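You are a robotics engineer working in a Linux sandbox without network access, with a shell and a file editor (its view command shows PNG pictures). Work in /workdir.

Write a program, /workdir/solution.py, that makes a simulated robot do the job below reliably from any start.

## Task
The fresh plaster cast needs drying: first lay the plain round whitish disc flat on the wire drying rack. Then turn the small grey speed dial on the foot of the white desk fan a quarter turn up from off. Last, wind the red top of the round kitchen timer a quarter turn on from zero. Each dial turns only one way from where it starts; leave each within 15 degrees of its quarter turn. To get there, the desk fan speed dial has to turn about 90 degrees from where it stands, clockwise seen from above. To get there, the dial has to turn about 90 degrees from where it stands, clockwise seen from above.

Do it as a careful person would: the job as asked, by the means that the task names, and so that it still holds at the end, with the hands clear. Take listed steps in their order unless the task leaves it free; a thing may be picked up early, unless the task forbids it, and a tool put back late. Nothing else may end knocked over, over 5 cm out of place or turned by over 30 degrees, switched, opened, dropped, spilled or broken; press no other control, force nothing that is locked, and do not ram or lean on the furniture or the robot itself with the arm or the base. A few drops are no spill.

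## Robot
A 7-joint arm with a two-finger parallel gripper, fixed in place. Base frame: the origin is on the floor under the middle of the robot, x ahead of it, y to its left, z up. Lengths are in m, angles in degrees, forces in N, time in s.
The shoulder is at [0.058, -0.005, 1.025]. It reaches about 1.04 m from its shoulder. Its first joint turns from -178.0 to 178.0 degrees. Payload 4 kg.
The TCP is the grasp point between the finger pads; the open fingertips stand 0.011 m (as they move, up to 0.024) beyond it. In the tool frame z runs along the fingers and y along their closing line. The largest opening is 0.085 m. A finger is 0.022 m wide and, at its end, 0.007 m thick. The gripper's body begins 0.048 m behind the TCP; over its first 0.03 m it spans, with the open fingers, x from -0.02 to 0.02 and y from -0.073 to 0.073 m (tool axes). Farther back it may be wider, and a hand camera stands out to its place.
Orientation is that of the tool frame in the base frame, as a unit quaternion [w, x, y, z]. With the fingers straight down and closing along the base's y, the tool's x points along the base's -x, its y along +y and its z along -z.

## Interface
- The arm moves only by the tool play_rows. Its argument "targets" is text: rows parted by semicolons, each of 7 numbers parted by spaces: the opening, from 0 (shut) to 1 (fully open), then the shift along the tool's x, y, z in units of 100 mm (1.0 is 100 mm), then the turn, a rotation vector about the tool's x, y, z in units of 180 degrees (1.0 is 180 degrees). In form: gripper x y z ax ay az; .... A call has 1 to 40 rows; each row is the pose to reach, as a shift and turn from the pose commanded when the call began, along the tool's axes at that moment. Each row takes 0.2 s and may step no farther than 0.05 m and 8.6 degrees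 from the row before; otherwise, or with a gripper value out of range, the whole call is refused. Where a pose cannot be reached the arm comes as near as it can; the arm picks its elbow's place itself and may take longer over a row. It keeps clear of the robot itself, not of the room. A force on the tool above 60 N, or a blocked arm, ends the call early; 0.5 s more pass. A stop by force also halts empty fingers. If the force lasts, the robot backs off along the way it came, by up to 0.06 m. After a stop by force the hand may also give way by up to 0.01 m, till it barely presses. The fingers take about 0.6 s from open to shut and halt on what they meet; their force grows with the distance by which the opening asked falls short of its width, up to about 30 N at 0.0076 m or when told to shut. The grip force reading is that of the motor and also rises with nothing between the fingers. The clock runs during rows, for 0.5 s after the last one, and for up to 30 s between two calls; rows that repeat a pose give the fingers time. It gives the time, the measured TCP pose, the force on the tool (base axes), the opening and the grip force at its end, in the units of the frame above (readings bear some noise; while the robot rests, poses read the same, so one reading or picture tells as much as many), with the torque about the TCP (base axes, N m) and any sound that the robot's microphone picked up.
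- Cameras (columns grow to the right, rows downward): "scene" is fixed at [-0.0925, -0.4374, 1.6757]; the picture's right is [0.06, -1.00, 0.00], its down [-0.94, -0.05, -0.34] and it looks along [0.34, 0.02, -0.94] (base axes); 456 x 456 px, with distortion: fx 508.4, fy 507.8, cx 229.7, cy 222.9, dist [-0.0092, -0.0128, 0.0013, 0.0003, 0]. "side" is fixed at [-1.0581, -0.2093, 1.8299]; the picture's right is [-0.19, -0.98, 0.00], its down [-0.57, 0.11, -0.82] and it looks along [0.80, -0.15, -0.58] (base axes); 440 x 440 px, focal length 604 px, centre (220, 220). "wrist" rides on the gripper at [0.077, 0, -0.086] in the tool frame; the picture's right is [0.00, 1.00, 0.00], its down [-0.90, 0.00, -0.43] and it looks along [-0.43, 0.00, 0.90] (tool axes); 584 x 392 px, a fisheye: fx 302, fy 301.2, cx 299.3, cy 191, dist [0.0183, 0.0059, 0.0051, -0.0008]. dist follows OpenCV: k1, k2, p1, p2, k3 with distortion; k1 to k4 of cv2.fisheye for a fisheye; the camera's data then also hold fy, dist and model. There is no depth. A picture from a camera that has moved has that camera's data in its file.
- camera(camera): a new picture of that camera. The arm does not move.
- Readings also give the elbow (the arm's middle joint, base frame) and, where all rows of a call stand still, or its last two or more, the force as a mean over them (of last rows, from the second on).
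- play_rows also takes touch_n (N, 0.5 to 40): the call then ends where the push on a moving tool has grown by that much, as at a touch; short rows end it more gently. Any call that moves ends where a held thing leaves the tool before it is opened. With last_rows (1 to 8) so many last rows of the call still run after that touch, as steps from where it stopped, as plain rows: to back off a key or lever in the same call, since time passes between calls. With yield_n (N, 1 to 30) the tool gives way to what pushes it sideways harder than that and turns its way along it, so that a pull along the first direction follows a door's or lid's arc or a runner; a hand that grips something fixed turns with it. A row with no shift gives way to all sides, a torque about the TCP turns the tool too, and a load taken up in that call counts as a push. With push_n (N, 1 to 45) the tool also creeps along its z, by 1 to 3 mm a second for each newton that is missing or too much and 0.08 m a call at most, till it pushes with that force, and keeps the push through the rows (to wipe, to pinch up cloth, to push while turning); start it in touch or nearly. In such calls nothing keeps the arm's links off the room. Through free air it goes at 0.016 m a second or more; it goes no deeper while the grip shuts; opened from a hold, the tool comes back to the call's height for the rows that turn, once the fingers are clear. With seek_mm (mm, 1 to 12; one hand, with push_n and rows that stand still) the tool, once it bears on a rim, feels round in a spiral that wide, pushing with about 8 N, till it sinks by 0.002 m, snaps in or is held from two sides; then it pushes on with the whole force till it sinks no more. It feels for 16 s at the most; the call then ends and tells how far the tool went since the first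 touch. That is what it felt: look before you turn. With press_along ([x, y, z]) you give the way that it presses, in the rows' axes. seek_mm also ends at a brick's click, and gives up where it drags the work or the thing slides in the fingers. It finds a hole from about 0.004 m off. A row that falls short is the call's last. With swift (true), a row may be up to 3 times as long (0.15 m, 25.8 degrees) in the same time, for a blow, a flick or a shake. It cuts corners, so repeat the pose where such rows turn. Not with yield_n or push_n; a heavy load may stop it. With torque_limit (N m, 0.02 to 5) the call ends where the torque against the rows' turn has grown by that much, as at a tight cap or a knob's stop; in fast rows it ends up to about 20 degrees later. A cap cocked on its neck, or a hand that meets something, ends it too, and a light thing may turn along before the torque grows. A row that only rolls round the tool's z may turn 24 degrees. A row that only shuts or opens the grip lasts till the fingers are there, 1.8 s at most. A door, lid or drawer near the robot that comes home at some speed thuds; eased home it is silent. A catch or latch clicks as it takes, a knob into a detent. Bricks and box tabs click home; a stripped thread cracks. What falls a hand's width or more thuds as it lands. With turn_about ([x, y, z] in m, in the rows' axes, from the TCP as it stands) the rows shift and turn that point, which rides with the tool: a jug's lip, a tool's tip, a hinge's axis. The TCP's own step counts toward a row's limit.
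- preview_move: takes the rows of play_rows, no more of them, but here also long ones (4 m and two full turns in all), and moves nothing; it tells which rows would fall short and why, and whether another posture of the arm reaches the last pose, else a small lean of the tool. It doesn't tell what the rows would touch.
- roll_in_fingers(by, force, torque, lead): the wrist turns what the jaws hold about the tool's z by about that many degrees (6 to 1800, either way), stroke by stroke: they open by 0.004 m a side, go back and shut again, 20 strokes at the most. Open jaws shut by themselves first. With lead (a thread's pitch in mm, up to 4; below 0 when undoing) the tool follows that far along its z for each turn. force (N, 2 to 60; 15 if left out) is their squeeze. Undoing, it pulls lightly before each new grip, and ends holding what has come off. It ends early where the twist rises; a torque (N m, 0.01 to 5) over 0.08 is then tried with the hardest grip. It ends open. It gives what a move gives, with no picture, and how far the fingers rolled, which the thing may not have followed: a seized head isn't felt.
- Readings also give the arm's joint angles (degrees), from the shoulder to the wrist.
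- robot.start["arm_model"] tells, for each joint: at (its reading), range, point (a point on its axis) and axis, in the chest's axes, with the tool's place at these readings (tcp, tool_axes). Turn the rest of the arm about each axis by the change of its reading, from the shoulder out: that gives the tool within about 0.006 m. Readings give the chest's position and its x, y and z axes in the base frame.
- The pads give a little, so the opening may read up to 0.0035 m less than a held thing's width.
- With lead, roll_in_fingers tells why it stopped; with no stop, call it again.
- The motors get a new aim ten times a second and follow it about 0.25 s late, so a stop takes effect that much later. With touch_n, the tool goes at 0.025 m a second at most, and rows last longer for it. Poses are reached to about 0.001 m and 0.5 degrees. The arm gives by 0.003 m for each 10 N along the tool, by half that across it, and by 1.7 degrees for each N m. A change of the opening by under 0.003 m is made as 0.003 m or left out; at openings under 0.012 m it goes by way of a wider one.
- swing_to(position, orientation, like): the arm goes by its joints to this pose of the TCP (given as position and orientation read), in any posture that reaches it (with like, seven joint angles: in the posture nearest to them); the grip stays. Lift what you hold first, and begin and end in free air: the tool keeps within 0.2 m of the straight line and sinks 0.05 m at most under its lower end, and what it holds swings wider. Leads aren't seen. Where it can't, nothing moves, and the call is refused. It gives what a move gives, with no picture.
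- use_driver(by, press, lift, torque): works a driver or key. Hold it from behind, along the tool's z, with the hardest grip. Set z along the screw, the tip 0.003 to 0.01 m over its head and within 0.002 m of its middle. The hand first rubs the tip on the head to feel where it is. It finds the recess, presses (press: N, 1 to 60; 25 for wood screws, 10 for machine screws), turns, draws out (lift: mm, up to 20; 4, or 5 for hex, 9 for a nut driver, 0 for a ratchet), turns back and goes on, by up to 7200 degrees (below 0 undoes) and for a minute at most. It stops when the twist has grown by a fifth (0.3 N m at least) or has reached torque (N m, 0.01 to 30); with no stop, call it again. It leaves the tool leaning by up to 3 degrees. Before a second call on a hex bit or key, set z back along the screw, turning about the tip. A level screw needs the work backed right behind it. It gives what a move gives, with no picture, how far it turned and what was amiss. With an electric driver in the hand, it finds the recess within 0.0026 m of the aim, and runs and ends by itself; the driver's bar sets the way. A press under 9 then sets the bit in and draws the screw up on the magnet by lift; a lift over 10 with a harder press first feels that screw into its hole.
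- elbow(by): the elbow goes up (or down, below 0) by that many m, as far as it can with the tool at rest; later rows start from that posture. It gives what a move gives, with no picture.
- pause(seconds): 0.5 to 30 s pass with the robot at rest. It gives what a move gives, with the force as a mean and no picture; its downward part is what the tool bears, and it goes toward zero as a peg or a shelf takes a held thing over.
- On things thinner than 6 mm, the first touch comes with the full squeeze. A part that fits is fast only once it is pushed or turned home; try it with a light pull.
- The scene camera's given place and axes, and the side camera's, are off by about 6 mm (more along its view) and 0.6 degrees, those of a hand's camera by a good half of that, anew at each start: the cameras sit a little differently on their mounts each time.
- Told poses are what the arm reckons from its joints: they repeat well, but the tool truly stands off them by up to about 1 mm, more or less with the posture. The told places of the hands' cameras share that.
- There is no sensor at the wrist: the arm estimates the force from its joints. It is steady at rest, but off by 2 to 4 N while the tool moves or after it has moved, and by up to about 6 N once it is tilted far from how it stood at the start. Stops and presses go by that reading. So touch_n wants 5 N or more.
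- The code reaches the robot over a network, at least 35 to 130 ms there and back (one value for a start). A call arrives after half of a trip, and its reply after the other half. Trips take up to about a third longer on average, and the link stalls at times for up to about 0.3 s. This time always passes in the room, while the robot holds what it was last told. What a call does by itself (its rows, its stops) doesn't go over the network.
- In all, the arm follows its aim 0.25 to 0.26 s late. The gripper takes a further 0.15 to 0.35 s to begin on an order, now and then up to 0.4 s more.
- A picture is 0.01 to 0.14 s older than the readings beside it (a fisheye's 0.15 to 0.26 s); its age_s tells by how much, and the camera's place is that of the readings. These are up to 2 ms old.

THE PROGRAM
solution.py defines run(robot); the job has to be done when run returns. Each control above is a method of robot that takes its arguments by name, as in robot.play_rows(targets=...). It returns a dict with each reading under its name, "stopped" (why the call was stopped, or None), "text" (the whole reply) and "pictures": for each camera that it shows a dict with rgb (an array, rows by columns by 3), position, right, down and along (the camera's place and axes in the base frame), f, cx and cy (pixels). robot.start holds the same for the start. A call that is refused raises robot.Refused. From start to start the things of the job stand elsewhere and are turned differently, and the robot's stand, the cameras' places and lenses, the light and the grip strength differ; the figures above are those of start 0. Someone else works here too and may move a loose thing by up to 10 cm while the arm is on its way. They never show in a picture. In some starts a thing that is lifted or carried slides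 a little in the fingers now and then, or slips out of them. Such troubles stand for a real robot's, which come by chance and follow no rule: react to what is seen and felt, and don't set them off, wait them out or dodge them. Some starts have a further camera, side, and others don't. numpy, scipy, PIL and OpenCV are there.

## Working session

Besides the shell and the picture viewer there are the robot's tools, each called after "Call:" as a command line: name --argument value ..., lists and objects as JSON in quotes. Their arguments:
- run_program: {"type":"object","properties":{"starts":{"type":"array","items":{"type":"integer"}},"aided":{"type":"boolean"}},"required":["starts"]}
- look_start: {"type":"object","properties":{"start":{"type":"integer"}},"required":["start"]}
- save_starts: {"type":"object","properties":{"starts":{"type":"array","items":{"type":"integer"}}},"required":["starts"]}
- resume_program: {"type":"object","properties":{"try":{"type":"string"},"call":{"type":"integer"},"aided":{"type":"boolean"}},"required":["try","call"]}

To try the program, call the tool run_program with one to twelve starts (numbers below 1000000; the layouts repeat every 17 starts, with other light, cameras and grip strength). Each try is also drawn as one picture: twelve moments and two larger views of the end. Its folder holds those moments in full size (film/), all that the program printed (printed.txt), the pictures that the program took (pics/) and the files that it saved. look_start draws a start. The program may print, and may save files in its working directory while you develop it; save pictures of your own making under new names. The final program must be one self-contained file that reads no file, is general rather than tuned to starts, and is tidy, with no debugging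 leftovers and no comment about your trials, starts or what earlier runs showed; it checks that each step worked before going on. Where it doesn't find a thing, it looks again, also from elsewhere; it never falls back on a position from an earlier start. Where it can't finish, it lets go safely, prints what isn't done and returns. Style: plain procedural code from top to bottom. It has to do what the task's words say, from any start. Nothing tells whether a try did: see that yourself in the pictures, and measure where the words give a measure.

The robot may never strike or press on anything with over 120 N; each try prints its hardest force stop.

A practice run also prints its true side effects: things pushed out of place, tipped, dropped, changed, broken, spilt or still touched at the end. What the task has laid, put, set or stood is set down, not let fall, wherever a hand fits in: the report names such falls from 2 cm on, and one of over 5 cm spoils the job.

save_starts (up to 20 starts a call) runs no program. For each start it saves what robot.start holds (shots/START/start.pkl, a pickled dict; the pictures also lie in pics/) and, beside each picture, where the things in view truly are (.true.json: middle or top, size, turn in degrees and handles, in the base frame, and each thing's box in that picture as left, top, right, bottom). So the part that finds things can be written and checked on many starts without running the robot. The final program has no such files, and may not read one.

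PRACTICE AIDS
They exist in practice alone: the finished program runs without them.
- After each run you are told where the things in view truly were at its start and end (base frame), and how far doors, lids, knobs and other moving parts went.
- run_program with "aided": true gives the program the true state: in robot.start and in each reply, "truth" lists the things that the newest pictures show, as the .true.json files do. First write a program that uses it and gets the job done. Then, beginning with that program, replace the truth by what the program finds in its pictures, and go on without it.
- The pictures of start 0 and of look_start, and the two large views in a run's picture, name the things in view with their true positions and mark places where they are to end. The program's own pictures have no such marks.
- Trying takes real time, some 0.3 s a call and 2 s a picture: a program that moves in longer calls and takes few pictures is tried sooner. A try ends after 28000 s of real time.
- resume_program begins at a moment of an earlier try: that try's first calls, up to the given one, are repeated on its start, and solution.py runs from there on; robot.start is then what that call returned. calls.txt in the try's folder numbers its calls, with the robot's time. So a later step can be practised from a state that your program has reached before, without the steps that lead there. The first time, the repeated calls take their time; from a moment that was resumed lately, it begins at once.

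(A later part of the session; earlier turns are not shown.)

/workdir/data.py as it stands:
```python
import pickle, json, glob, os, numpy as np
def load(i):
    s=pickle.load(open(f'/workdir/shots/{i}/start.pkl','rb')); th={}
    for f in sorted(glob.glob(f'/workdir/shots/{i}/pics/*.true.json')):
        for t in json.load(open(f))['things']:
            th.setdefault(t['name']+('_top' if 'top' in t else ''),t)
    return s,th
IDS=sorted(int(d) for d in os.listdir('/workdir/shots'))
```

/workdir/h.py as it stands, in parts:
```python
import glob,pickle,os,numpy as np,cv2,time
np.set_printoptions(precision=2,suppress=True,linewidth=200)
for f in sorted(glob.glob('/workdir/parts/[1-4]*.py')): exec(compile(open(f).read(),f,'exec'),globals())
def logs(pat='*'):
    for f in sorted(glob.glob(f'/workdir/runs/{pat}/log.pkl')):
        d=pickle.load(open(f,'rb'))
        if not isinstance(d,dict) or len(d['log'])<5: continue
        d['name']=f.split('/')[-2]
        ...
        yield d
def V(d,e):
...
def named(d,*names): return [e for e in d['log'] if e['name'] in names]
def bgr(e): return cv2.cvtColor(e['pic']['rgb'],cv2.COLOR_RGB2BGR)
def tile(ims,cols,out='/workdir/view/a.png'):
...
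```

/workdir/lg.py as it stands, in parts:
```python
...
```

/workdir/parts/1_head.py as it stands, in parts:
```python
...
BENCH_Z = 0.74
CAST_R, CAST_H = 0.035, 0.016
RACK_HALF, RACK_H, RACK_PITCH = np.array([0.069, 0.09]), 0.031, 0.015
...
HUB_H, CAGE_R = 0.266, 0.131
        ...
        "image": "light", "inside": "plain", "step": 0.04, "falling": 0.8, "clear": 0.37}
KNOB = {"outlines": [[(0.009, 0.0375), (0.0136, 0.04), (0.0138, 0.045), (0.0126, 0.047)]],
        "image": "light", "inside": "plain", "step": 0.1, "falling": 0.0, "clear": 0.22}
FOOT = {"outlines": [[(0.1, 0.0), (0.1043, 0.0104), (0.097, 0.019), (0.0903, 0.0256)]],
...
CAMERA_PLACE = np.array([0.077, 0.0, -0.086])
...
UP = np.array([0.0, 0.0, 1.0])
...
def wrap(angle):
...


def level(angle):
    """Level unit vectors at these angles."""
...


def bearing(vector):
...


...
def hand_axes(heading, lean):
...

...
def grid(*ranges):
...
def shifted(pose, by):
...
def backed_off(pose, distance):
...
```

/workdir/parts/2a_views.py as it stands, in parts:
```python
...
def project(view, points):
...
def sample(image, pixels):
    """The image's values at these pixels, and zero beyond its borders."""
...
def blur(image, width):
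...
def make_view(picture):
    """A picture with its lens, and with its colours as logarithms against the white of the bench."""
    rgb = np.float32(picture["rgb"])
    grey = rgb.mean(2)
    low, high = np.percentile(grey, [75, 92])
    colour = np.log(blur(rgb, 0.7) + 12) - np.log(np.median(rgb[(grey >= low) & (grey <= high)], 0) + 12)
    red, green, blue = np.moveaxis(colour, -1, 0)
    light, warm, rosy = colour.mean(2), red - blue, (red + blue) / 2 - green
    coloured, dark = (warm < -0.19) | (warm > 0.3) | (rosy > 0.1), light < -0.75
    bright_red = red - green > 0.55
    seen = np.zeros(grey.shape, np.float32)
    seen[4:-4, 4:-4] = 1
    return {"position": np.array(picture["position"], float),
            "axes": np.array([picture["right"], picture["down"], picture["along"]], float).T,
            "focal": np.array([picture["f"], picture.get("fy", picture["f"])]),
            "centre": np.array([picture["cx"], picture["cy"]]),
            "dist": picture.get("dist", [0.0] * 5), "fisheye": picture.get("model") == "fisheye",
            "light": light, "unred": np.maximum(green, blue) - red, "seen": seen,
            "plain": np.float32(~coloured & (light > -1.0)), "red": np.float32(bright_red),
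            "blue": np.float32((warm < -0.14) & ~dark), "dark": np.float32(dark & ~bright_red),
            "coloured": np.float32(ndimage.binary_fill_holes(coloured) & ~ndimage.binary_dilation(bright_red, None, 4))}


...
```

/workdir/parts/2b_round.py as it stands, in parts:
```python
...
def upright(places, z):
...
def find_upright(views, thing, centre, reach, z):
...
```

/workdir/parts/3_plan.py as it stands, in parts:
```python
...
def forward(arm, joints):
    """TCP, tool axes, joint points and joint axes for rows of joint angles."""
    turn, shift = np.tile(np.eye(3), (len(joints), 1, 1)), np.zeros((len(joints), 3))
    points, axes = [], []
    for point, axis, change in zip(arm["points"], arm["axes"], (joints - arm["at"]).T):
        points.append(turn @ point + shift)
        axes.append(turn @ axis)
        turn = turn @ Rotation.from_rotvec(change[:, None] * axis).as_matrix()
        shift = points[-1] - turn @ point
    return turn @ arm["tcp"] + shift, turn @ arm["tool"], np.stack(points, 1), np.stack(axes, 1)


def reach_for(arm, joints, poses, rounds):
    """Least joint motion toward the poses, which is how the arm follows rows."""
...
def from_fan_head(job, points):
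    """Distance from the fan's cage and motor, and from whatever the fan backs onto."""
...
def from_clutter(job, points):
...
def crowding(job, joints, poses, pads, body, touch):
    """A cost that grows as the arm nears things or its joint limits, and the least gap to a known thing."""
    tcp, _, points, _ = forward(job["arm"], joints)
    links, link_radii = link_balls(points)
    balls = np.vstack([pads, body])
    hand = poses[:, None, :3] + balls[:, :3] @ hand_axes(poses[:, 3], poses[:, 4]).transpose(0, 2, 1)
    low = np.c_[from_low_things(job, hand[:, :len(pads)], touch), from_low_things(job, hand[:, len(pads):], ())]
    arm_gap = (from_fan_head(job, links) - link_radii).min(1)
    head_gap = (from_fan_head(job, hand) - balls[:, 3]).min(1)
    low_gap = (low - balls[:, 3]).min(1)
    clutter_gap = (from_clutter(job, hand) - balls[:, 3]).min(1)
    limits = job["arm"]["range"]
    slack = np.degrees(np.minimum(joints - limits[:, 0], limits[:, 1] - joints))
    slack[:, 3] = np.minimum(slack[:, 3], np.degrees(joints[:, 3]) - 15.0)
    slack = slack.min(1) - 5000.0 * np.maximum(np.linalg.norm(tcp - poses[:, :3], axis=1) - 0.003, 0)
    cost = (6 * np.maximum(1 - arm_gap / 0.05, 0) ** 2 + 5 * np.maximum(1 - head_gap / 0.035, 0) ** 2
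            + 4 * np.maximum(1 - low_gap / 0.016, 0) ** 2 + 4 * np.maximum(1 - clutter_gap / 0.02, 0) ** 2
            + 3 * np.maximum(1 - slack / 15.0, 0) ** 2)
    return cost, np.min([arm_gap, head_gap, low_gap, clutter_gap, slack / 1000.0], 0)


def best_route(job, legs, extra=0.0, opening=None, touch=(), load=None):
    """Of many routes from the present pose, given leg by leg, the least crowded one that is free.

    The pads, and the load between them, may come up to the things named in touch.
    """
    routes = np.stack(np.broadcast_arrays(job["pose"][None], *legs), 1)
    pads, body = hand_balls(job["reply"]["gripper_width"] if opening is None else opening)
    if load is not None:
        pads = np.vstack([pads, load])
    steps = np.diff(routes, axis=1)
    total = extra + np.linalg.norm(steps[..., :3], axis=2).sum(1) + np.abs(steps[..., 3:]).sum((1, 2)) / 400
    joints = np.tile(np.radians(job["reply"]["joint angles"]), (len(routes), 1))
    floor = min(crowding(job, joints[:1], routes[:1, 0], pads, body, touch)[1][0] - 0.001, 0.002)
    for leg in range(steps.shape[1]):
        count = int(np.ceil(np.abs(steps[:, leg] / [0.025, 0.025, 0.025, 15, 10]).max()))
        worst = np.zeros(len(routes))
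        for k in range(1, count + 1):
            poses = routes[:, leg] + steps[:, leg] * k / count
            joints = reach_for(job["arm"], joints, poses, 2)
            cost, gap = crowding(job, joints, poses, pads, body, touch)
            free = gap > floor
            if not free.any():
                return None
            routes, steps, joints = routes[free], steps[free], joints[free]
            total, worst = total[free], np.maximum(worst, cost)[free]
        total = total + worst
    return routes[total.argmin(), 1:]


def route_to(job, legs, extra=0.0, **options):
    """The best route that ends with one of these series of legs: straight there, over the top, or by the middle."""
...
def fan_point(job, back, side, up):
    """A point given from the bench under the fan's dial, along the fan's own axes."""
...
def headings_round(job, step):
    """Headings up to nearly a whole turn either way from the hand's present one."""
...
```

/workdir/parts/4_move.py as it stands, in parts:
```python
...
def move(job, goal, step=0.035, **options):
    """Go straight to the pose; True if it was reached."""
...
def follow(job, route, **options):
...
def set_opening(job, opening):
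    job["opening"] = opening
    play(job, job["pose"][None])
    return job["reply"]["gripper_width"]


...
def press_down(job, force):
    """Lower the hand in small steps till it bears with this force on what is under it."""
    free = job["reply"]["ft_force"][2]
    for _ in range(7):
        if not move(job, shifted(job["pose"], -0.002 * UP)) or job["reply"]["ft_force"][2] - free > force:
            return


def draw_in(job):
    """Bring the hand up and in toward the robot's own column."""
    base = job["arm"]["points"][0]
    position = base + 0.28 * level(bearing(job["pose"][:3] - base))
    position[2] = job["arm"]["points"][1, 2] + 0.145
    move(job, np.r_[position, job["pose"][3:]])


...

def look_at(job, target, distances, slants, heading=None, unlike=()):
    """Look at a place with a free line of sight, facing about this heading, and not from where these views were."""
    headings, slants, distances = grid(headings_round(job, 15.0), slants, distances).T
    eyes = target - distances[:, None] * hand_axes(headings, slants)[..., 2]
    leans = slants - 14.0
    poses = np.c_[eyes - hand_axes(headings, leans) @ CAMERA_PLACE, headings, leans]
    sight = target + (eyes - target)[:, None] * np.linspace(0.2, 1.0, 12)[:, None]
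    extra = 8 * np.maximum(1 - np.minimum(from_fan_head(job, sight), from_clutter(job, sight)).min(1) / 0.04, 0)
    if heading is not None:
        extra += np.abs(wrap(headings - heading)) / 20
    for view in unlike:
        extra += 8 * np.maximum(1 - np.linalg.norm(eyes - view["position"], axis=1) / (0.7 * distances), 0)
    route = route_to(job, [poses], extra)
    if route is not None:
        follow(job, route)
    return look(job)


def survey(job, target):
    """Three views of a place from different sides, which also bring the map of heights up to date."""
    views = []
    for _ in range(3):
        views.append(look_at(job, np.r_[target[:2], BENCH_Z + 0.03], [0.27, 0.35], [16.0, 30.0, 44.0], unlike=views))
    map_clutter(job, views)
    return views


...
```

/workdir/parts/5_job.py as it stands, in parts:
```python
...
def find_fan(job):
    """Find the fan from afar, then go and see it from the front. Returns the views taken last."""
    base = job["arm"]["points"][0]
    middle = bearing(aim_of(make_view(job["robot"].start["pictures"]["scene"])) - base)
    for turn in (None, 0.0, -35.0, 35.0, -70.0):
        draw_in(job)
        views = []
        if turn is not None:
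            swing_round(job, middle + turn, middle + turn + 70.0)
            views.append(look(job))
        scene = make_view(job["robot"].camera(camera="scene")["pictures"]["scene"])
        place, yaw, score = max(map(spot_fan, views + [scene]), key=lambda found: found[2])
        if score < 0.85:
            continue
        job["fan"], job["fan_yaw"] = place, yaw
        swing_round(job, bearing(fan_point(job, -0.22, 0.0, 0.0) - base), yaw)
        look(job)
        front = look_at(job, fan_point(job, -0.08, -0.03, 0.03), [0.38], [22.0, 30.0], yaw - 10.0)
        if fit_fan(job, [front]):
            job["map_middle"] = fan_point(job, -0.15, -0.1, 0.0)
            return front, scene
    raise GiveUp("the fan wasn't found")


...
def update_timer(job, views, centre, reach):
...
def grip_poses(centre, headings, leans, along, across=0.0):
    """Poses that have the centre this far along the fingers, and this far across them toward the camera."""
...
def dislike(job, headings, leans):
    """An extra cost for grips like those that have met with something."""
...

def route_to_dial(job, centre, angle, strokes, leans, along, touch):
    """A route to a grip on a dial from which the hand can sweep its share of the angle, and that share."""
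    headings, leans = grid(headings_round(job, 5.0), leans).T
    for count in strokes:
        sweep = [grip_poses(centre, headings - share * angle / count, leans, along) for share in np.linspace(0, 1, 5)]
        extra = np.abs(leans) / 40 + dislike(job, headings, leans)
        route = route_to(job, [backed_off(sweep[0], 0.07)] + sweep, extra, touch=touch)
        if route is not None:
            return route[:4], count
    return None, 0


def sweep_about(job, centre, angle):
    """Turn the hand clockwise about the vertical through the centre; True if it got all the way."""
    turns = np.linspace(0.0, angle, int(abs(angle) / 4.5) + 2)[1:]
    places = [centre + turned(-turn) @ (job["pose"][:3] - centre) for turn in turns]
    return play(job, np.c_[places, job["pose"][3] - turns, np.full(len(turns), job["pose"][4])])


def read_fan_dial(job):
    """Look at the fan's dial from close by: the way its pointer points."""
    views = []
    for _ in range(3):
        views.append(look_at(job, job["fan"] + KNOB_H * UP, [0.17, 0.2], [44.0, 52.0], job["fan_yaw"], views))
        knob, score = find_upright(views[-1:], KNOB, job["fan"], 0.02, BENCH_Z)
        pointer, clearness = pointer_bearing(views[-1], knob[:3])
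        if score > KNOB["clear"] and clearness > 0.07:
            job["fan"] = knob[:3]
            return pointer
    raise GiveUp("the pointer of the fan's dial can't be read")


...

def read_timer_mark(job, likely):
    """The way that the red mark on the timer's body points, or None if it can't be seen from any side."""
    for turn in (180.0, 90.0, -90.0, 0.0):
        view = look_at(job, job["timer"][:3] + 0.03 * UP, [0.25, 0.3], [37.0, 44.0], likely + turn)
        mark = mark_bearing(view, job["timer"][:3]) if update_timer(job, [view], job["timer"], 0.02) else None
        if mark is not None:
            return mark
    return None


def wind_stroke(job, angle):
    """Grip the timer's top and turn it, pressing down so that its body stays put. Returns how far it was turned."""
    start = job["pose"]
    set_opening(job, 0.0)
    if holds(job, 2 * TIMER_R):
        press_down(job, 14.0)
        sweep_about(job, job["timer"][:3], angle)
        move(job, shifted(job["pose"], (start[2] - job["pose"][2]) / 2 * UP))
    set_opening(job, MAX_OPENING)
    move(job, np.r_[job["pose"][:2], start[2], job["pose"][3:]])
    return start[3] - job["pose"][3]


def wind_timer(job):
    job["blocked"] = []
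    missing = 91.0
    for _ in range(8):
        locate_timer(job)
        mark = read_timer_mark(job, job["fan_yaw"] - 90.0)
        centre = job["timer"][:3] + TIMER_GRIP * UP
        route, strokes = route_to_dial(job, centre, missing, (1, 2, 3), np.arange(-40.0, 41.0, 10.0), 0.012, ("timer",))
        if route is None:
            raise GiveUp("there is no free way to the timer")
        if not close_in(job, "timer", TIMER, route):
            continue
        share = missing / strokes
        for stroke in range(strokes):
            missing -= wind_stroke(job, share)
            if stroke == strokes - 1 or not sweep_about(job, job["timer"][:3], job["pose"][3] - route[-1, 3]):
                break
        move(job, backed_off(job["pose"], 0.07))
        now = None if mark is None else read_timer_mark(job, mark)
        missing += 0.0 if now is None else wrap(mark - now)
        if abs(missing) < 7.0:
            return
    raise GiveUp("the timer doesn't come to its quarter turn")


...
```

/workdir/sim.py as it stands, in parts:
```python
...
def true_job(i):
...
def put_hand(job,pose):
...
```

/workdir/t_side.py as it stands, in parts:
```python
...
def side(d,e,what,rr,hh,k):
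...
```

```bash
cd /workdir && grep "^ 14 10[12]" runs/014_start9/ev.txt; python lg.py 014_start9 21 25; python lg.py 014_start13 19 26;  python lg.py 014_start7 19 23; python lg.py 014_start14 11 16; python - <<'E'
from h import *
ims=[]
for d in logs('014_start9'):
    for e in named(d,'read_fan_dial'):
        v=V(d,e); k=e['known']['desk fan speed dial']['centre']; p=project(v,np.array([k]))[0].astype(int)
        ims.append(cv2.resize(bgr(e)[p[1]-49:p[1]+49,p[0]-73:p[0]+73],(438,294),interpolation=cv2.INTER_CUBIC))
for d in logs('014_start[97]'):
    for e in named(d,'read_timer_mark'):
        v=V(d,e); k=e['known']['dial']['centre']; p=project(v,np.array([k]))[0].astype(int)
        ims.append(cv2.resize(bgr(e)[p[1]-49:p[1]+49,p[0]-73:p[0]+73],(438,294),interpolation=cv2.INTER_CUBIC))
tile(ims,4)
E
```

```text
 14 102.2 find_round KNOB 1 0.221 err [-7.4  1.3]  (0.0s)
 14 102.2 pointer_bearing -10.000 0.176 0.000 (0.0s)
21 read_timer_mark 210.2 [-0.057 -0.663  0.92 ] -22 23 [-105   56   16   45  -36   83  -82] 0.0853 [-1.  0. -1.] [0.094, -0.464, 0.779] 0 
22 read_timer_mark 212.3 [-0.056 -0.664  0.92 ] -22 23 [-105   56   16   44  -36   83  -82] 0.0853 [-1.  0. -2.] [0.094, -0.464, 0.779] 0 
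23 read_timer_mark 216.4 [-0.008 -0.635  0.921] -97 23 [ -72   40   40   86  -40   43 -152] 0.0853 [-2.  2. -1.] [0.094, -0.464, 0.779] 0 
24 read_timer_mark 218.4 [-0.009 -0.635  0.92 ] -97 23 [ -73   40   40   86  -40   43 -151] 0.0853 [-2.  1. -1.] [0.094, -0.464, 0.779] 0 
19 read_timer_mark 160.9 [ 0.18  -0.694  0.92 ] -15 23 [-84  57  20  43 -40  79 -94] 0.0848 [-2.  0.  0.] [0.144, -0.416, 0.779] 0 
20 read_timer_mark 163.2 [ 0.179 -0.693  0.92 ] -15 23 [-84  57  20  43 -40  79 -94] 0.0848 [-1.  1.  0.] [0.144, -0.416, 0.779] 0 
21 read_timer_mark 166.7 [ 0.174 -0.62   0.95 ] -60 30 [ -67   33   29   91  -48   41 -119] 0.0848 [ 0. -2.  1.] [0.144, -0.416, 0.779] 0 
22 read_timer_mark 172.8 [ 0.176 -0.62   0.949] -60 30 [ -67   33   29   91  -48   40 -119] 0.0848 [-1. -3.  1.] [0.144, -0.416, 0.779] 0 
23 close_in 182.0 [ 0.179 -0.679  0.848] -30 40 [-87  53  16  76 -66  54 -72] 0.0848 [ 0. -0.  0.] [0.144, -0.416, 0.779] 0 
24 close_in 185.4 [ 0.199 -0.691  0.822] -30 40 [-86  56  15  74 -67  52 -73] 0.0848 [ 1. -1.  1.] [0.144, -0.416, 0.779] 0 
25 run 224.7 [ 0.116 -0.463  0.978] 59 16 [-121   64  -92   72 -130 -104  102] 0.0848 [1. 1. 0.] [0.144, -0.416, 0.779] 0 
19 read_timer_mark 155.5 [ 0.117 -0.666  0.92 ] 10 23 [-92  64  17  28 -37  97 -72] 0.0852 [1. 1. 2.] [0.094, -0.415, 0.779] 0 
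20 read_timer_mark 158.1 [ 0.117 -0.654  0.919] -5 23 [-89  54  19  49 -39  82 -78] 0.0852 [-0.  1.  1.] [0.094, -0.415, 0.779] 0 
21 read_timer_mark 161.9 [ 0.121 -0.569  0.949] -65 30 [ -70   27   30  103  -50   37 -114] 0.0852 [1. 1. 2.] [0.094, -0.415, 0.779] 0 
22 read_timer_mark 168.5 [ 0.121 -0.568  0.95 ] -65 30 [ -70   26   29  103  -49   36 -115] 0.0852 [0. 0. 1.] [0.094, -0.415, 0.779] 0 
11 survey 79.9 [0.464 0.025 0.946] -238 2 [-20  23 -31 101  11  60 -72] 0.0848 [-1. -1.  2.] [0.466, 0.021, 0.779] 0 
12 survey 84.3 [ 0.414 -0.036  0.929] 47 30 [-53  14 -26 127 -38  39 -75] 0.0848 [-3. -1.  3.] [0.466, 0.021, 0.779] 0 
13 survey 95.1 [0.399 0.057 1.012] -28 16 [ -49   35 -104  114   51   79   82] 0.0848 [-1. -1.  2.] [0.466, 0.021, 0.779] 0 
14 read_fan_dial 106.3 [0.584 0.053 0.887] 32 38 [-53  79 -99 118  99  62 140] 0.0848 [-1. -1.  3.] [0.466, 0.021, 0.779] 0 
```

View /workdir/view/a.png

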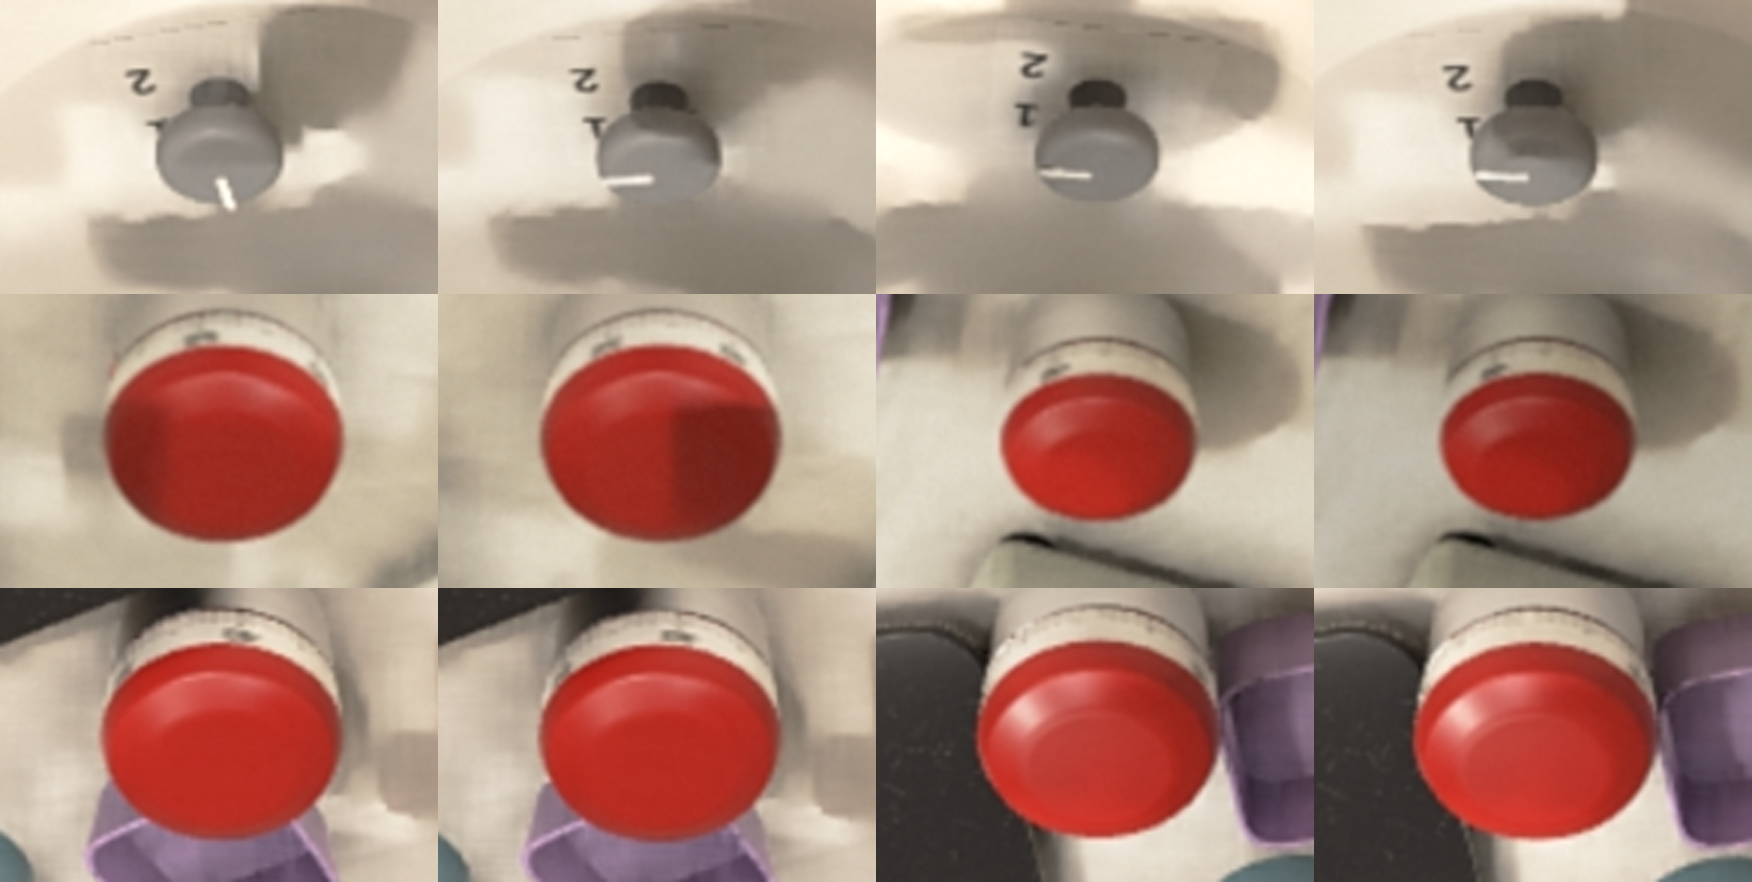

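```bash
cd /workdir && cat > t_knob.py <<'E'
from h import *
import h,sys
def chans(pic):
    rgb=np.float32(pic['rgb']); c=np.log(blur(rgb,0.7)+12); r,g,b=np.moveaxis(c,-1,0); return c.mean(2),r-b
KS=(0,1,2,3,4)
for d in logs(sys.argv[1]):
    for e in named(d,'knobview','knobview2','read_fan_dial','find_fan'):
        if e['cam']!='wrist': continue
        K=e['known']
        if 'desk fan speed dial' not in K: continue
        k=K['desk fan speed dial']; c=np.r_[k['centre'][:2],BENCH_Z]; v=V(d,e)
        if sample(v['seen'],project(v,(c+0.04*UP)[None]))[0]<1 or np.linalg.norm(v['position']-c)>.48: continue
        l,w=chans(e['pic']); out=''
        for kk in KS:
            v['x']=np.float32(l+kk*blur(w,0.7)); T=dict(KNOB,image='x')
            st,sc=find_upright([v],T,c,0.03,BENCH_Z); out+=' | %.2f %4.1f'%(sc,1000*np.linalg.norm(st[:2]-c[:2]))
        print('%-12s %-13s'%(d['name'],e['name']),out)
E
python t_knob.py '01*'
```

```text
011_start0   knobview       | 0.45  1.4 | 0.46  1.4 | 0.46  1.4 | 0.46  1.5 | 0.47  1.5
011_start0   knobview2      | 0.44  2.2 | 0.45  2.2 | 0.45  2.2 | 0.45  2.2 | 0.45  2.2
011_start12  knobview       | 0.42  0.8 | 0.43  0.7 | 0.44  0.7 | 0.45  0.6 | 0.45  0.6
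011_start12  knobview2      | 0.39  0.4 | 0.41  0.4 | 0.42  0.4 | 0.43  0.4 | 0.44  0.4
011_start4   knobview       | 0.44  0.1 | 0.45  0.1 | 0.45  0.1 | 0.46  0.1 | 0.45  0.2
011_start4   knobview2      | 0.44  1.3 | 0.44  1.3 | 0.45  1.3 | 0.45  1.2 | 0.45  1.2
011_start7   knobview       | 0.40  1.6 | 0.40  1.7 | 0.41  1.7 | 0.41  1.7 | 0.41  1.8
011_start7   knobview2      | 0.38  0.5 | 0.39  0.5 | 0.40  0.5 | 0.41  0.4 | 0.41  0.4
011_start9   knobview       | 0.37  0.7 | 0.40  0.6 | 0.43  0.6 | 0.45  0.6 | 0.46  0.6
011_start9   knobview2      | 0.24  3.0 | 0.32  3.1 | 0.38  3.2 | 0.41  3.2 | 0.43  3.2
012_start9   find_fan       | 0.47  1.4 | 0.48  1.5 | 0.49  1.5 | 0.51  1.5 | 0.52  1.5
013_start6   find_fan       | 0.45  0.2 | 0.48  0.2 | 0.51  0.2 | 0.53  0.2 | 0.55  0.1
013_start6   read_fan_dial  | 0.34  0.5 | 0.36  0.5 | 0.38  0.5 | 0.40  0.4 | 0.41  0.5
013_start6   read_fan_dial  | 0.37  0.4 | 0.40  0.4 | 0.42  0.4 | 0.43  0.4 | 0.45  0.3
013_start9   find_fan       | 0.47  1.8 | 0.48  1.7 | 0.49  1.7 | 0.50  1.7 | 0.52  1.7
013_start9   read_fan_dial  | 0.36  0.7 | 0.37  0.7 | 0.38  0.8 | 0.39  0.8 | 0.40  0.9
013_start9   read_fan_dial  | 0.32  0.4 | 0.37  0.5 | 0.40  0.5 | 0.42  0.6 | 0.43  0.6
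014_start12  find_fan       | 0.43  1.6 | 0.45  1.6 | 0.47  1.6 | 0.50  1.6 | 0.52  1.6
014_start12  read_fan_dial  | 0.32  1.1 | 0.34  1.1 | 0.35  1.2 | 0.37  1.3 | 0.39  1.4
014_start12  read_fan_dial  | 0.33  1.5 | 0.37  1.5 | 0.40  1.5 | 0.41  1.6 | 0.42  1.6
014_start13  find_fan       | 0.44  1.2 | 0.47  1.2 | 0.48  1.2 | 0.51  1.2 | 0.53  1.2
014_start13  read_fan_dial  | 0.39  0.4 | 0.40  0.3 | 0.42  0.3 | 0.43  0.3 | 0.44  0.2
014_start13  read_fan_dial  | 0.42  0.9 | 0.44  0.9 | 0.46  0.9 | 0.48  0.9 | 0.48  0.9
014_start14  find_fan       | 0.41  0.8 | 0.43  0.8 | 0.45  0.8 | 0.46  0.8 | 0.47  0.8
014_start14  read_fan_dial  | 0.37  0.7 | 0.41  0.7 | 0.44  0.7 | 0.46  0.7 | 0.47  0.7
014_start6   find_fan       | 0.47  0.2 | 0.50  0.2 | 0.52  0.2 | 0.54  0.3 | 0.57  0.3
014_start6   read_fan_dial  | 0.38  0.5 | 0.39  0.4 | 0.40  0.4 | 0.40  0.4 | 0.42  0.3
014_start6   read_fan_dial  | 0.41  0.5 | 0.42  0.5 | 0.43  0.5 | 0.44  0.6 | 0.45  0.5
014_start7   find_fan       | 0.40  1.0 | 0.43  1.0 | 0.46  1.0 | 0.49  1.1 | 0.51  1.1
014_start7   read_fan_dial  | 0.44  0.7 | 0.44  0.7 | 0.44  0.7 | 0.43  0.7 | 0.43  0.7
014_start7   read_fan_dial  | 0.38  0.6 | 0.39  0.6 | 0.40  0.6 | 0.40  0.6 | 0.41  0.6
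014_start9   find_fan       | 0.48  1.3 | 0.49  1.3 | 0.50  1.3 | 0.52  1.3 | 0.53  1.3
014_start9   read_fan_dial  | 0.34 35.7 | 0.34  0.6 | 0.38  0.6 | 0.41  0.6 | 0.43  0.6
014_start9   read_fan_dial  | 0.25 29.7 | 0.25 29.6 | 0.32  0.5 | 0.40  0.5 | 0.46  0.5
014_start9   read_fan_dial  | 0.35  0.3 | 0.39  0.3 | 0.42  0.3 | 0.44  0.3 | 0.46  0.3
014_start9   read_fan_dial  | 0.37  0.5 | 0.40  0.5 | 0.42  0.4 | 0.45  0.4 | 0.47  0.4
```

```bash
cd /workdir && python - <<'E'
def edit(p,*pairs):
    s=open(p).read()
    for a,b in pairs:
        if isinstance(a,tuple):
            i=s.index(a[0]); j=s.index(a[1],i); s=s[:i]+b+s[j:]
        else:
            assert a in s,a; s=s.replace(a,b)
    open(p,'w').write(s)
open('ed.py','w').write('''def edit(p,*pairs):
    p='/workdir/'+p
    s=open(p).read()
    for a,b in pairs:
        if isinstance(a,tuple):
            i=s.index(a[0]); j=s.index(a[1],i); s=s[:i]+b+s[j:]
        else:
            assert a in s,a; s=s.replace(a,b)
    open(p,'w').write(s)
''')
edit('parts/1_head.py',('''0.047)]],
        "image": "light"''','''0.047)]],
        "image": "ungrey"'''))
edit('parts/2a_views.py',('''"light": light, "unred"''','''"light": light, "ungrey": light + 3 * blur(warm, 0.7), "unred"'''))
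edit('parts/3_plan.py',
("    tcp, _, points, _ = forward(job[\"arm\"], joints)\n    links","    tcp, _, points, axes = forward(job[\"arm\"], joints)\n    links"),
("    slack[:, 3] = np.minimum(slack[:, 3], np.degrees(joints[:, 3]) - 15.0)\n","    slack[:, [3, 5]] = np.minimum(slack[:, [3, 5]], np.degrees(joints[:, [3, 5]]) - 15.0)\n"),
("            + 3 * np.maximum(1 - slack / 15.0, 0) ** 2)","            + 3 * np.maximum(1 - slack / 15.0, 0) ** 2 + 2 * axes[:, 3, 2] ** 2)"),
("np.abs(steps[..., 3:]).sum((1, 2)) / 400","np.abs(steps[..., 3:]).sum((1, 2)) / 200"),
)
edit('parts/4_move.py',
(('def look_at','def survey'),'''def look_at(job, target, distances, slants, side=None, unlike=(), drops=(0.0,)):
    """Look at a place with a free line of sight, from about this side, and not from where these views were taken.

    By the drops, the place may lie lower in the picture, which lets the camera get beyond it.
    """
    headings, slants, distances, drops = grid(headings_round(job, 15.0), slants, distances, drops).T
    eyes = target - distances[:, None] * hand_axes(headings, slants)[..., 2]
    leans = slants - 14.0 - drops
    poses = np.c_[eyes - hand_axes(headings, leans) @ CAMERA_PLACE, headings, leans]
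    sight = target + (eyes - target)[:, None] * np.linspace(0.2, 1.0, 12)[:, None]
    extra = 8 * np.maximum(1 - np.minimum(from_fan_head(job, sight), from_clutter(job, sight)).min(1) / 0.04, 0)
    extra += drops / 40
    if side is not None:
        extra += (wrap(headings + 180.0 - side) / 15) ** 2
    for view in unlike:
        extra += 8 * np.maximum(1 - np.linalg.norm(eyes - view["position"], axis=1) / (0.7 * distances), 0)
    route = route_to(job, [poses], extra)
    if route is not None:
        follow(job, route)
    return look(job)


'''))
edit('parts/5_job.py',
("[22.0, 30.0], yaw - 10.0)","[22.0, 30.0], yaw + 170.0)"),
('[44.0, 52.0], job["fan_yaw"], views))','[44.0, 52.0], job["fan_yaw"] + 180.0, views))'),
('KNOB, job["fan"], 0.02, BENCH_Z)','KNOB, job["fan"], 0.01, BENCH_Z)'),
(('def read_timer_mark','def wind_stroke'),'''def read_timer_mark(job, likely):
    """The way that the red mark on the timer's body points, or None if it can't be seen from any side."""
    for turn in (0.0, 90.0, -90.0, 180.0):
        view = look_at(job, job["timer"][:3] + 0.03 * UP, [0.2, 0.25, 0.3], [30.0, 40.0], likely + turn,
                       drops=[0.0, 20.0, 38.0])
        mark = mark_bearing(view, job["timer"][:3]) if update_timer(job, [view], job["timer"], 0.02) else None
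        if mark is not None:
            return mark
    return None


'''),
(('def route_to_dial','def sweep_about'),'''def route_to_dial(job, centre, angle, strokes, leans, along, touch, rise=0.0):
    """A route to a grip on a dial from which the hand can sweep its share of the angle, and the number of strokes.

    The more the hand leans, the higher it grips, by up to rise.
    """
    headings, leans, counts = grid(headings_round(job, 5.0), leans, strokes).T
    centres = centre + rise * np.abs(np.sin(np.radians(leans)))[:, None] * UP
    sweep = [grip_poses(centres, headings - share * angle / counts, leans, along) for share in np.linspace(0, 1, 5)]
    extra = (leans / 25) ** 2 + counts + dislike(job, headings, leans)
    route = route_to(job, [backed_off(sweep[0], 0.07)] + sweep, extra, touch=touch)
    return (None, 0) if route is None else (route[:4], round(angle / (route[3, 3] - route[-1, 3])))


'''),
('''np.arange(-40.0, 41.0, 10.0), 0.012, ("timer",))''','''np.arange(-40.0, 41.0, 10.0), 0.012,
                                       ("timer",), 0.011)'''),
)
E
cat > s_seq.py <<'E'
import sim,sys
from sim import *
G=vars(sim); OUT=[]
def swivel(job): return forward(job['arm'],np.radians([job['reply']['joint angles']]))[3][0,3,2]
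def play(job,poses,**o):
    j=np.radians([job['reply']['joint angles']])
    for p in poses: j=reach_for(job['arm'],j,p[None],3)
    job['pose']=poses[-1]; w=job['opening']
    if w==0: w=job.get('w',0)
    job['reply']={'joint angles':np.degrees(j[0]),'gripper_width':w,'ft_force':[0,0,0]}
    job['maxsw']=max(job.get('maxsw',0),abs(swivel(job))); return True
def look(job):
    p=job['pose']; return {'position':p[:3]+hand_axes(p[3],p[4])@CAMERA_PLACE}
def say(job,n,*a): OUT.append('%s %d/%d'%(n,job['pose'][3]-job['fan_yaw'],job['pose'][4])+''.join(' '+str(x) for x in a))
def close_in(job,name,thing,route): follow(job,route); say(job,name); job['w']={'cast':.07,'timer':.062}[name]; return True
def mark_bearing(view,t):
    d=view['position']-t; m=JOB['mark']; OUT.append('[%d]'%wrap(bearing(d)-m)); return m if abs(wrap(bearing(d)-m))<48 else None
def pointer_bearing(v,k): JOB['n']=JOB.get('n',0)+1; JOB['w']=.028; return (0 if JOB['n']==1 else -90),1
def locate_cast(job):
    if job['laid']: job['cast']=upright(job['rack'],BENCH_Z+RACK_H+CAST_H/2)
    survey(job,job['cast'])
def set_down(job): move(job,shifted(job['pose'],-0.015*UP)); job['laid']=True; say(job,'laid')
def press_down(job,f): pass
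_rd=route_to_dial
def route_to_dial(job,*a):
    t=time.time(); r,n=_rd(job,*a); OUT.append('dial x%d %s (%.0fs)'%(n,None if r is None else '%d/%d'%(r[-1,3]-job['fan_yaw'],r[-1,4]),time.time()-t)); return r,n
G.update(play=play,look=look,close_in=close_in,mark_bearing=mark_bearing,pointer_bearing=pointer_bearing,locate_cast=locate_cast,set_down=set_down,press_down=press_down,route_to_dial=route_to_dial,
  map_clutter=lambda *a:0,update_timer=lambda *a:True,find_upright=lambda v,t,c,r,z:(upright(c,z),1))
for i in map(int,sys.argv[1:]):
    JOB=job=true_job(i); OUT.clear(); job['laid']=False
    job['mark']=job['fan_yaw']-90+{7:-9,12:-154,13:92}.get(i,0)
    put_hand(job,np.r_[fan_point(job,-.14,-.02,.31),job['fan_yaw']-10,8])
    try:
        survey(job,job['rack']-0.08*level(job['fan_yaw']))
        for step in (lay_cast,turn_fan_dial,wind_timer): step(job); OUT.append('sw%.2f |'%job['maxsw']); job['maxsw']=0
    except GiveUp as e: OUT.append(str(e))
    print(i,' '.join(OUT),flush=True)
E
(python s_seq.py 0 2 4 6 8 10 12 14 16 > /tmp/a.txt 2>&1 &  python s_seq.py 1 3 5 7 9 11 13 15 > /tmp/b.txt 2>&1; wait); cat /tmp/a.txt /tmp/b.txt
```

```text
0 cast -10/10 laid -10/10 sw0.54 | dial x5 20/47 (1s) sw0.55 | [5] dial x2 10/10 (6s) timer 10/10 [-5] sw0.23 |
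2 cast -10/10 laid -10/10 sw0.22 | dial x5 20/47 (0s) sw0.58 | [-10] dial x2 0/0 (3s) timer 0/0 [0] sw0.46 |
4 cast -25/20 laid -25/20 sw0.58 | dial x0 None (0s) there is no free way to the fan's dial
6 cast -29/40 laid 45/40 sw0.20 | dial x5 20/47 (0s) sw0.25 | [5] dial x2 10/10 (4s) timer 10/10 [-5] sw0.18 |
8 cast -20/20 laid -5/20 sw0.59 | dial x5 20/47 (0s) sw0.60 | [5] dial x2 5/0 (5s) timer 5/0 [4] sw0.27 |
10 cast 5/20 laid 20/20 sw0.26 | dial x5 20/47 (0s) sw0.32 | [-10] dial x1 20/20 (5s) timer 20/20 [4] sw0.22 |
12 cast -75/10 laid -45/10 sw0.39 | dial x5 20/47 (0s) sw0.40 | [54] [-6] dial x3 -25/30 (1s) timer -25/30 [8] sw0.31 |
14 cast 70/0 laid 70/0 sw0.17 | dial x5 20/47 (0s) sw0.33 | [4] dial x1 140/-20 (4s) timer 140/-20 [4] sw0.43 |
16 cast -80/10 laid -20/10 sw0.61 | dial x5 20/47 (1s) sw0.62 | [5] dial x1 50/0 (5s) timer 50/0 [4] sw0.28 |
1 cast -19/20 laid -19/20 sw0.53 | dial x5 20/47 (0s) sw0.55 | [5] dial x2 5/0 (5s) timer 5/0 [4] sw0.23 |
3 cast -5/20 laid -20/20 sw0.26 | dial x5 20/47 (0s) sw0.26 | [-10] dial x2 5/0 (3s) timer 5/0 [4] sw0.20 |
5 cast -40/20 laid -10/20 sw0.62 | dial x5 20/47 (0s) sw0.64 | [5] dial x2 5/0 (5s) timer 5/0 [4] sw0.33 |
7 cast -80/10 laid -20/10 sw0.61 | dial x5 20/47 (0s) sw0.62 | [14] dial x1 35/10 (4s) timer 35/10 [-2] sw0.20 |
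9 cast -45/30 laid 30/30 sw0.27 | dial x5 20/47 (0s) sw0.37 | [5] dial x2 5/0 (4s) timer 5/0 [4] sw0.49 |
11 cast -40/20 laid -10/20 sw0.63 | dial x5 20/47 (0s) sw0.64 | [5] dial x2 5/0 (5s) timer 5/0 [4] sw0.34 |
13 cast -15/40 laid 45/40 sw0.26 | dial x5 20/47 (1s) sw0.25 | [-102] [-11] dial x2 145/-10 (1s) timer 145/-10 [-22] sw0.45 |
15 cast -19/10 laid -19/10 sw0.57 | dial x5 20/47 (0s) sw0.58 | [5] dial x2 5/0 (5s) timer 5/0 [4] sw0.27 |
```

```bash
cd /workdir && python - <<'E'
from ed import edit
edit('parts/4_move.py',
('def draw_in(job):','''def raise_elbow(job):
    """Turns of the hand let the elbow drift aside. Bring it back up, if the wrist is higher than the fan."""
    _, _, points, axes = forward(job["arm"], np.radians([job["reply"]["joint angles"]]))
    if abs(axes[0, 3, 2]) > 0.2 and points[0, 5, 2] > BENCH_Z + HUB_H + CAGE_R + 0.045:
        take_reading(job, job["robot"].elbow(by=0.3), job["pose"])


def draw_in(job):'''),
('''        follow(job, route)
    return look(job)''','''        follow(job, route)
        raise_elbow(job)
    return look(job)'''))
edit('parts/5_job.py',("(leans / 25) ** 2 + counts +","(leans / 25) ** 2 + 2 * counts +"))
edit('s_seq.py',("G.update(play=play,","""class Rob:
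    def elbow(s,by):
        job=JOB; j=np.radians([job['reply']['joint angles']])
        for _ in range(60):
            tcp,tool,pts,ax=forward(job['arm'],j); J=np.concatenate([np.cross(ax,tcp[:,None]-pts),ax],2)[0].T
            n=np.linalg.svd(J)[2][-1]; z=lambda q:forward(job['arm'],q)[2][0,3,2]
            c=max((j+0.03*n,j-0.03*n,j),key=z)
            if c is j or np.abs(np.degrees(c[0,6]))>172: break
            j=reach_for(job['arm'],c,job['pose'][None],2)
        OUT.append('E'); return dict(job['reply'],**{'joint angles':np.degrees(j[0])})
def take_reading(job,reply,aim): job['reply']=reply
G.update(take_reading=take_reading,play=play,"""),("job['laid']=False","job['laid']=False; job['robot']=Rob()"))
E
(python s_seq.py 0 2 4 6 8 10 12 14 16 > /tmp/a.txt 2>&1 &  python s_seq.py 1 3 5 7 9 11 13 15 > /tmp/b.txt 2>&1; wait); cat /tmp/a.txt /tmp/b.txt
```

```text
0 E E cast 25/10 laid 25/10 sw0.26 | dial x3 30/47 (1s) sw0.22 | [0] dial x1 15/20 (5s) timer 15/20 [-1] sw0.30 |
2 cast -10/10 laid -10/10 E E sw0.30 | dial x0 None (0s) there is no free way to the fan's dial
4 cast -25/20 laid -25/20 E E sw0.32 | dial x0 None (0s) there is no free way to the fan's dial
6 cast -29/40 laid 45/40 E sw0.20 | dial x5 20/47 (0s) sw0.31 | E E [5] dial x1 195/-10 (5s) timer 195/-10 [-1] sw0.42 |
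8 E E cast -20/20 laid -20/20 E sw0.49 | dial x5 20/47 (0s) sw0.56 | E [5] dial x1 15/10 (5s) timer 15/10 [-1] sw0.53 |
10 E E cast 5/20 laid 20/20 sw0.26 | dial x3 30/47 (0s) sw0.22 | [0] dial x1 20/20 (5s) timer 20/20 [4] sw0.28 |
12 cast -75/10 laid -45/10 E sw0.39 | dial x5 20/47 (0s) sw0.39 | E [54] [-6] dial x2 -15/30 (1s) timer -15/30 [18] sw0.39 |
14 cast 70/0 laid 70/0 sw0.17 | dial x3 35/49 (0s) sw0.26 | E E [-100] [50] [-100] [-160] dial x2 -20/20 (2s) timer -20/20 sw0.67 |
16 E cast 75/0 laid 75/0 sw0.25 | dial x5 20/47 (0s) sw0.33 | E E [5] dial x1 205/-10 (4s) timer 205/-10 [-6] sw0.37 |
1 cast -19/20 laid -19/20 E sw0.53 | dial x3 35/49 (0s) sw0.46 | E [5] dial x1 15/10 (5s) timer 15/10 [0] sw0.52 |
3 E cast -5/20 laid 25/20 sw0.35 | dial x5 20/47 (0s) sw0.17 | E E E [-10] dial x2 5/0 (3s) timer 5/0 [4] sw0.40 |
5 E E cast -40/20 laid -10/20 E E sw0.26 | dial x5 20/47 (0s) sw0.52 | E [5] dial x1 15/10 (5s) timer 15/10 [-1] sw0.52 |
7 E cast 75/0 laid 75/0 sw0.25 | dial x3 30/47 (0s) sw0.33 | E [9] dial x1 35/10 (4s) timer 35/10 [-2] sw0.26 |
9 cast -45/30 laid 30/30 E sw0.27 | dial x5 20/47 (0s) sw0.28 | E E [5] dial x2 180/-10 (4s) timer 180/-10 [0] sw0.47 |
11 E E cast -40/20 laid -10/20 E E sw0.27 | dial x5 20/47 (0s) sw0.51 | E [5] dial x1 15/10 (5s) timer 15/10 [-1] sw0.51 |
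13 E E cast -15/40 laid 45/40 sw0.26 | dial x3 30/47 (0s) sw0.18 | E [-107] [-17] dial x2 145/-10 (3s) timer 145/-10 [-22] sw0.47 |
15 cast -19/10 laid -19/10 E E sw0.31 | dial x3 35/49 (0s) sw0.47 | E [5] dial x1 15/10 (5s) timer 15/10 [0] sw0.53 |
```

```bash
cd /workdir && cat t_fan.py
```

```text
from h import *
from data import load,IDS
t0=time.time(); bad=[]; good=[]
for i in IDS:
    s,k=load(i); v=make_view(s['pictures']['scene']); p,y,q=spot_fan(v)
    if 'desk fan speed dial' not in k: 
        k2=load(i%17)[1]; k2=k2 if 'desk fan speed dial' in k2 else load(i%17+17)[1]; k=dict(k2,**k)
    e=(p-k['desk fan speed dial']['centre'])[:2]*1000; ey=wrap(y-k['drying rack_top']['yaw'])
    if np.linalg.norm(e)>35 or abs(ey)>15:
        bad.append(q); print(i,e,ey,'%.2f'%q)
        im=cv2.cvtColor(s['pictures']['scene']['rgb'],cv2.COLOR_RGB2BGR); cv2.circle(im,tuple(np.int32(project(v,p+.044*UP))),10,(0,0,255),1); cv2.circle(im,tuple(np.int32(project(v,np.array(k['desk fan speed dial']['centre'])))),10,(0,255,0),1); cv2.putText(im,str(i),(5,20),0,.7,(0,255,0),2); cv2.imwrite(f'view/bad{len(bad):02d}.png',im)
    else: good.append((q,np.linalg.norm(e),abs(ey)))
print(len(good),np.percentile(good,[0,5,25,50,95,100],axis=0).T,time.time()-t0)
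tile([cv2.resize(cv2.imread(f'view/bad{j+1:02d}.png'),None,fx=.6,fy=.6,interpolation=cv2.INTER_AREA) for j in range(min(len(bad),15))],5)
for d in logs():
    for e in d['log'][:3]:
        p,y,q=spot_fan(V(d,e)); k=e['known']; print(e['cam'],(p-k['desk fan speed dial']['centre'])[:2]*1000,wrap(y-k['drying rack_top']['yaw']),'%.2f'%q,end=' | ')
    print()
```

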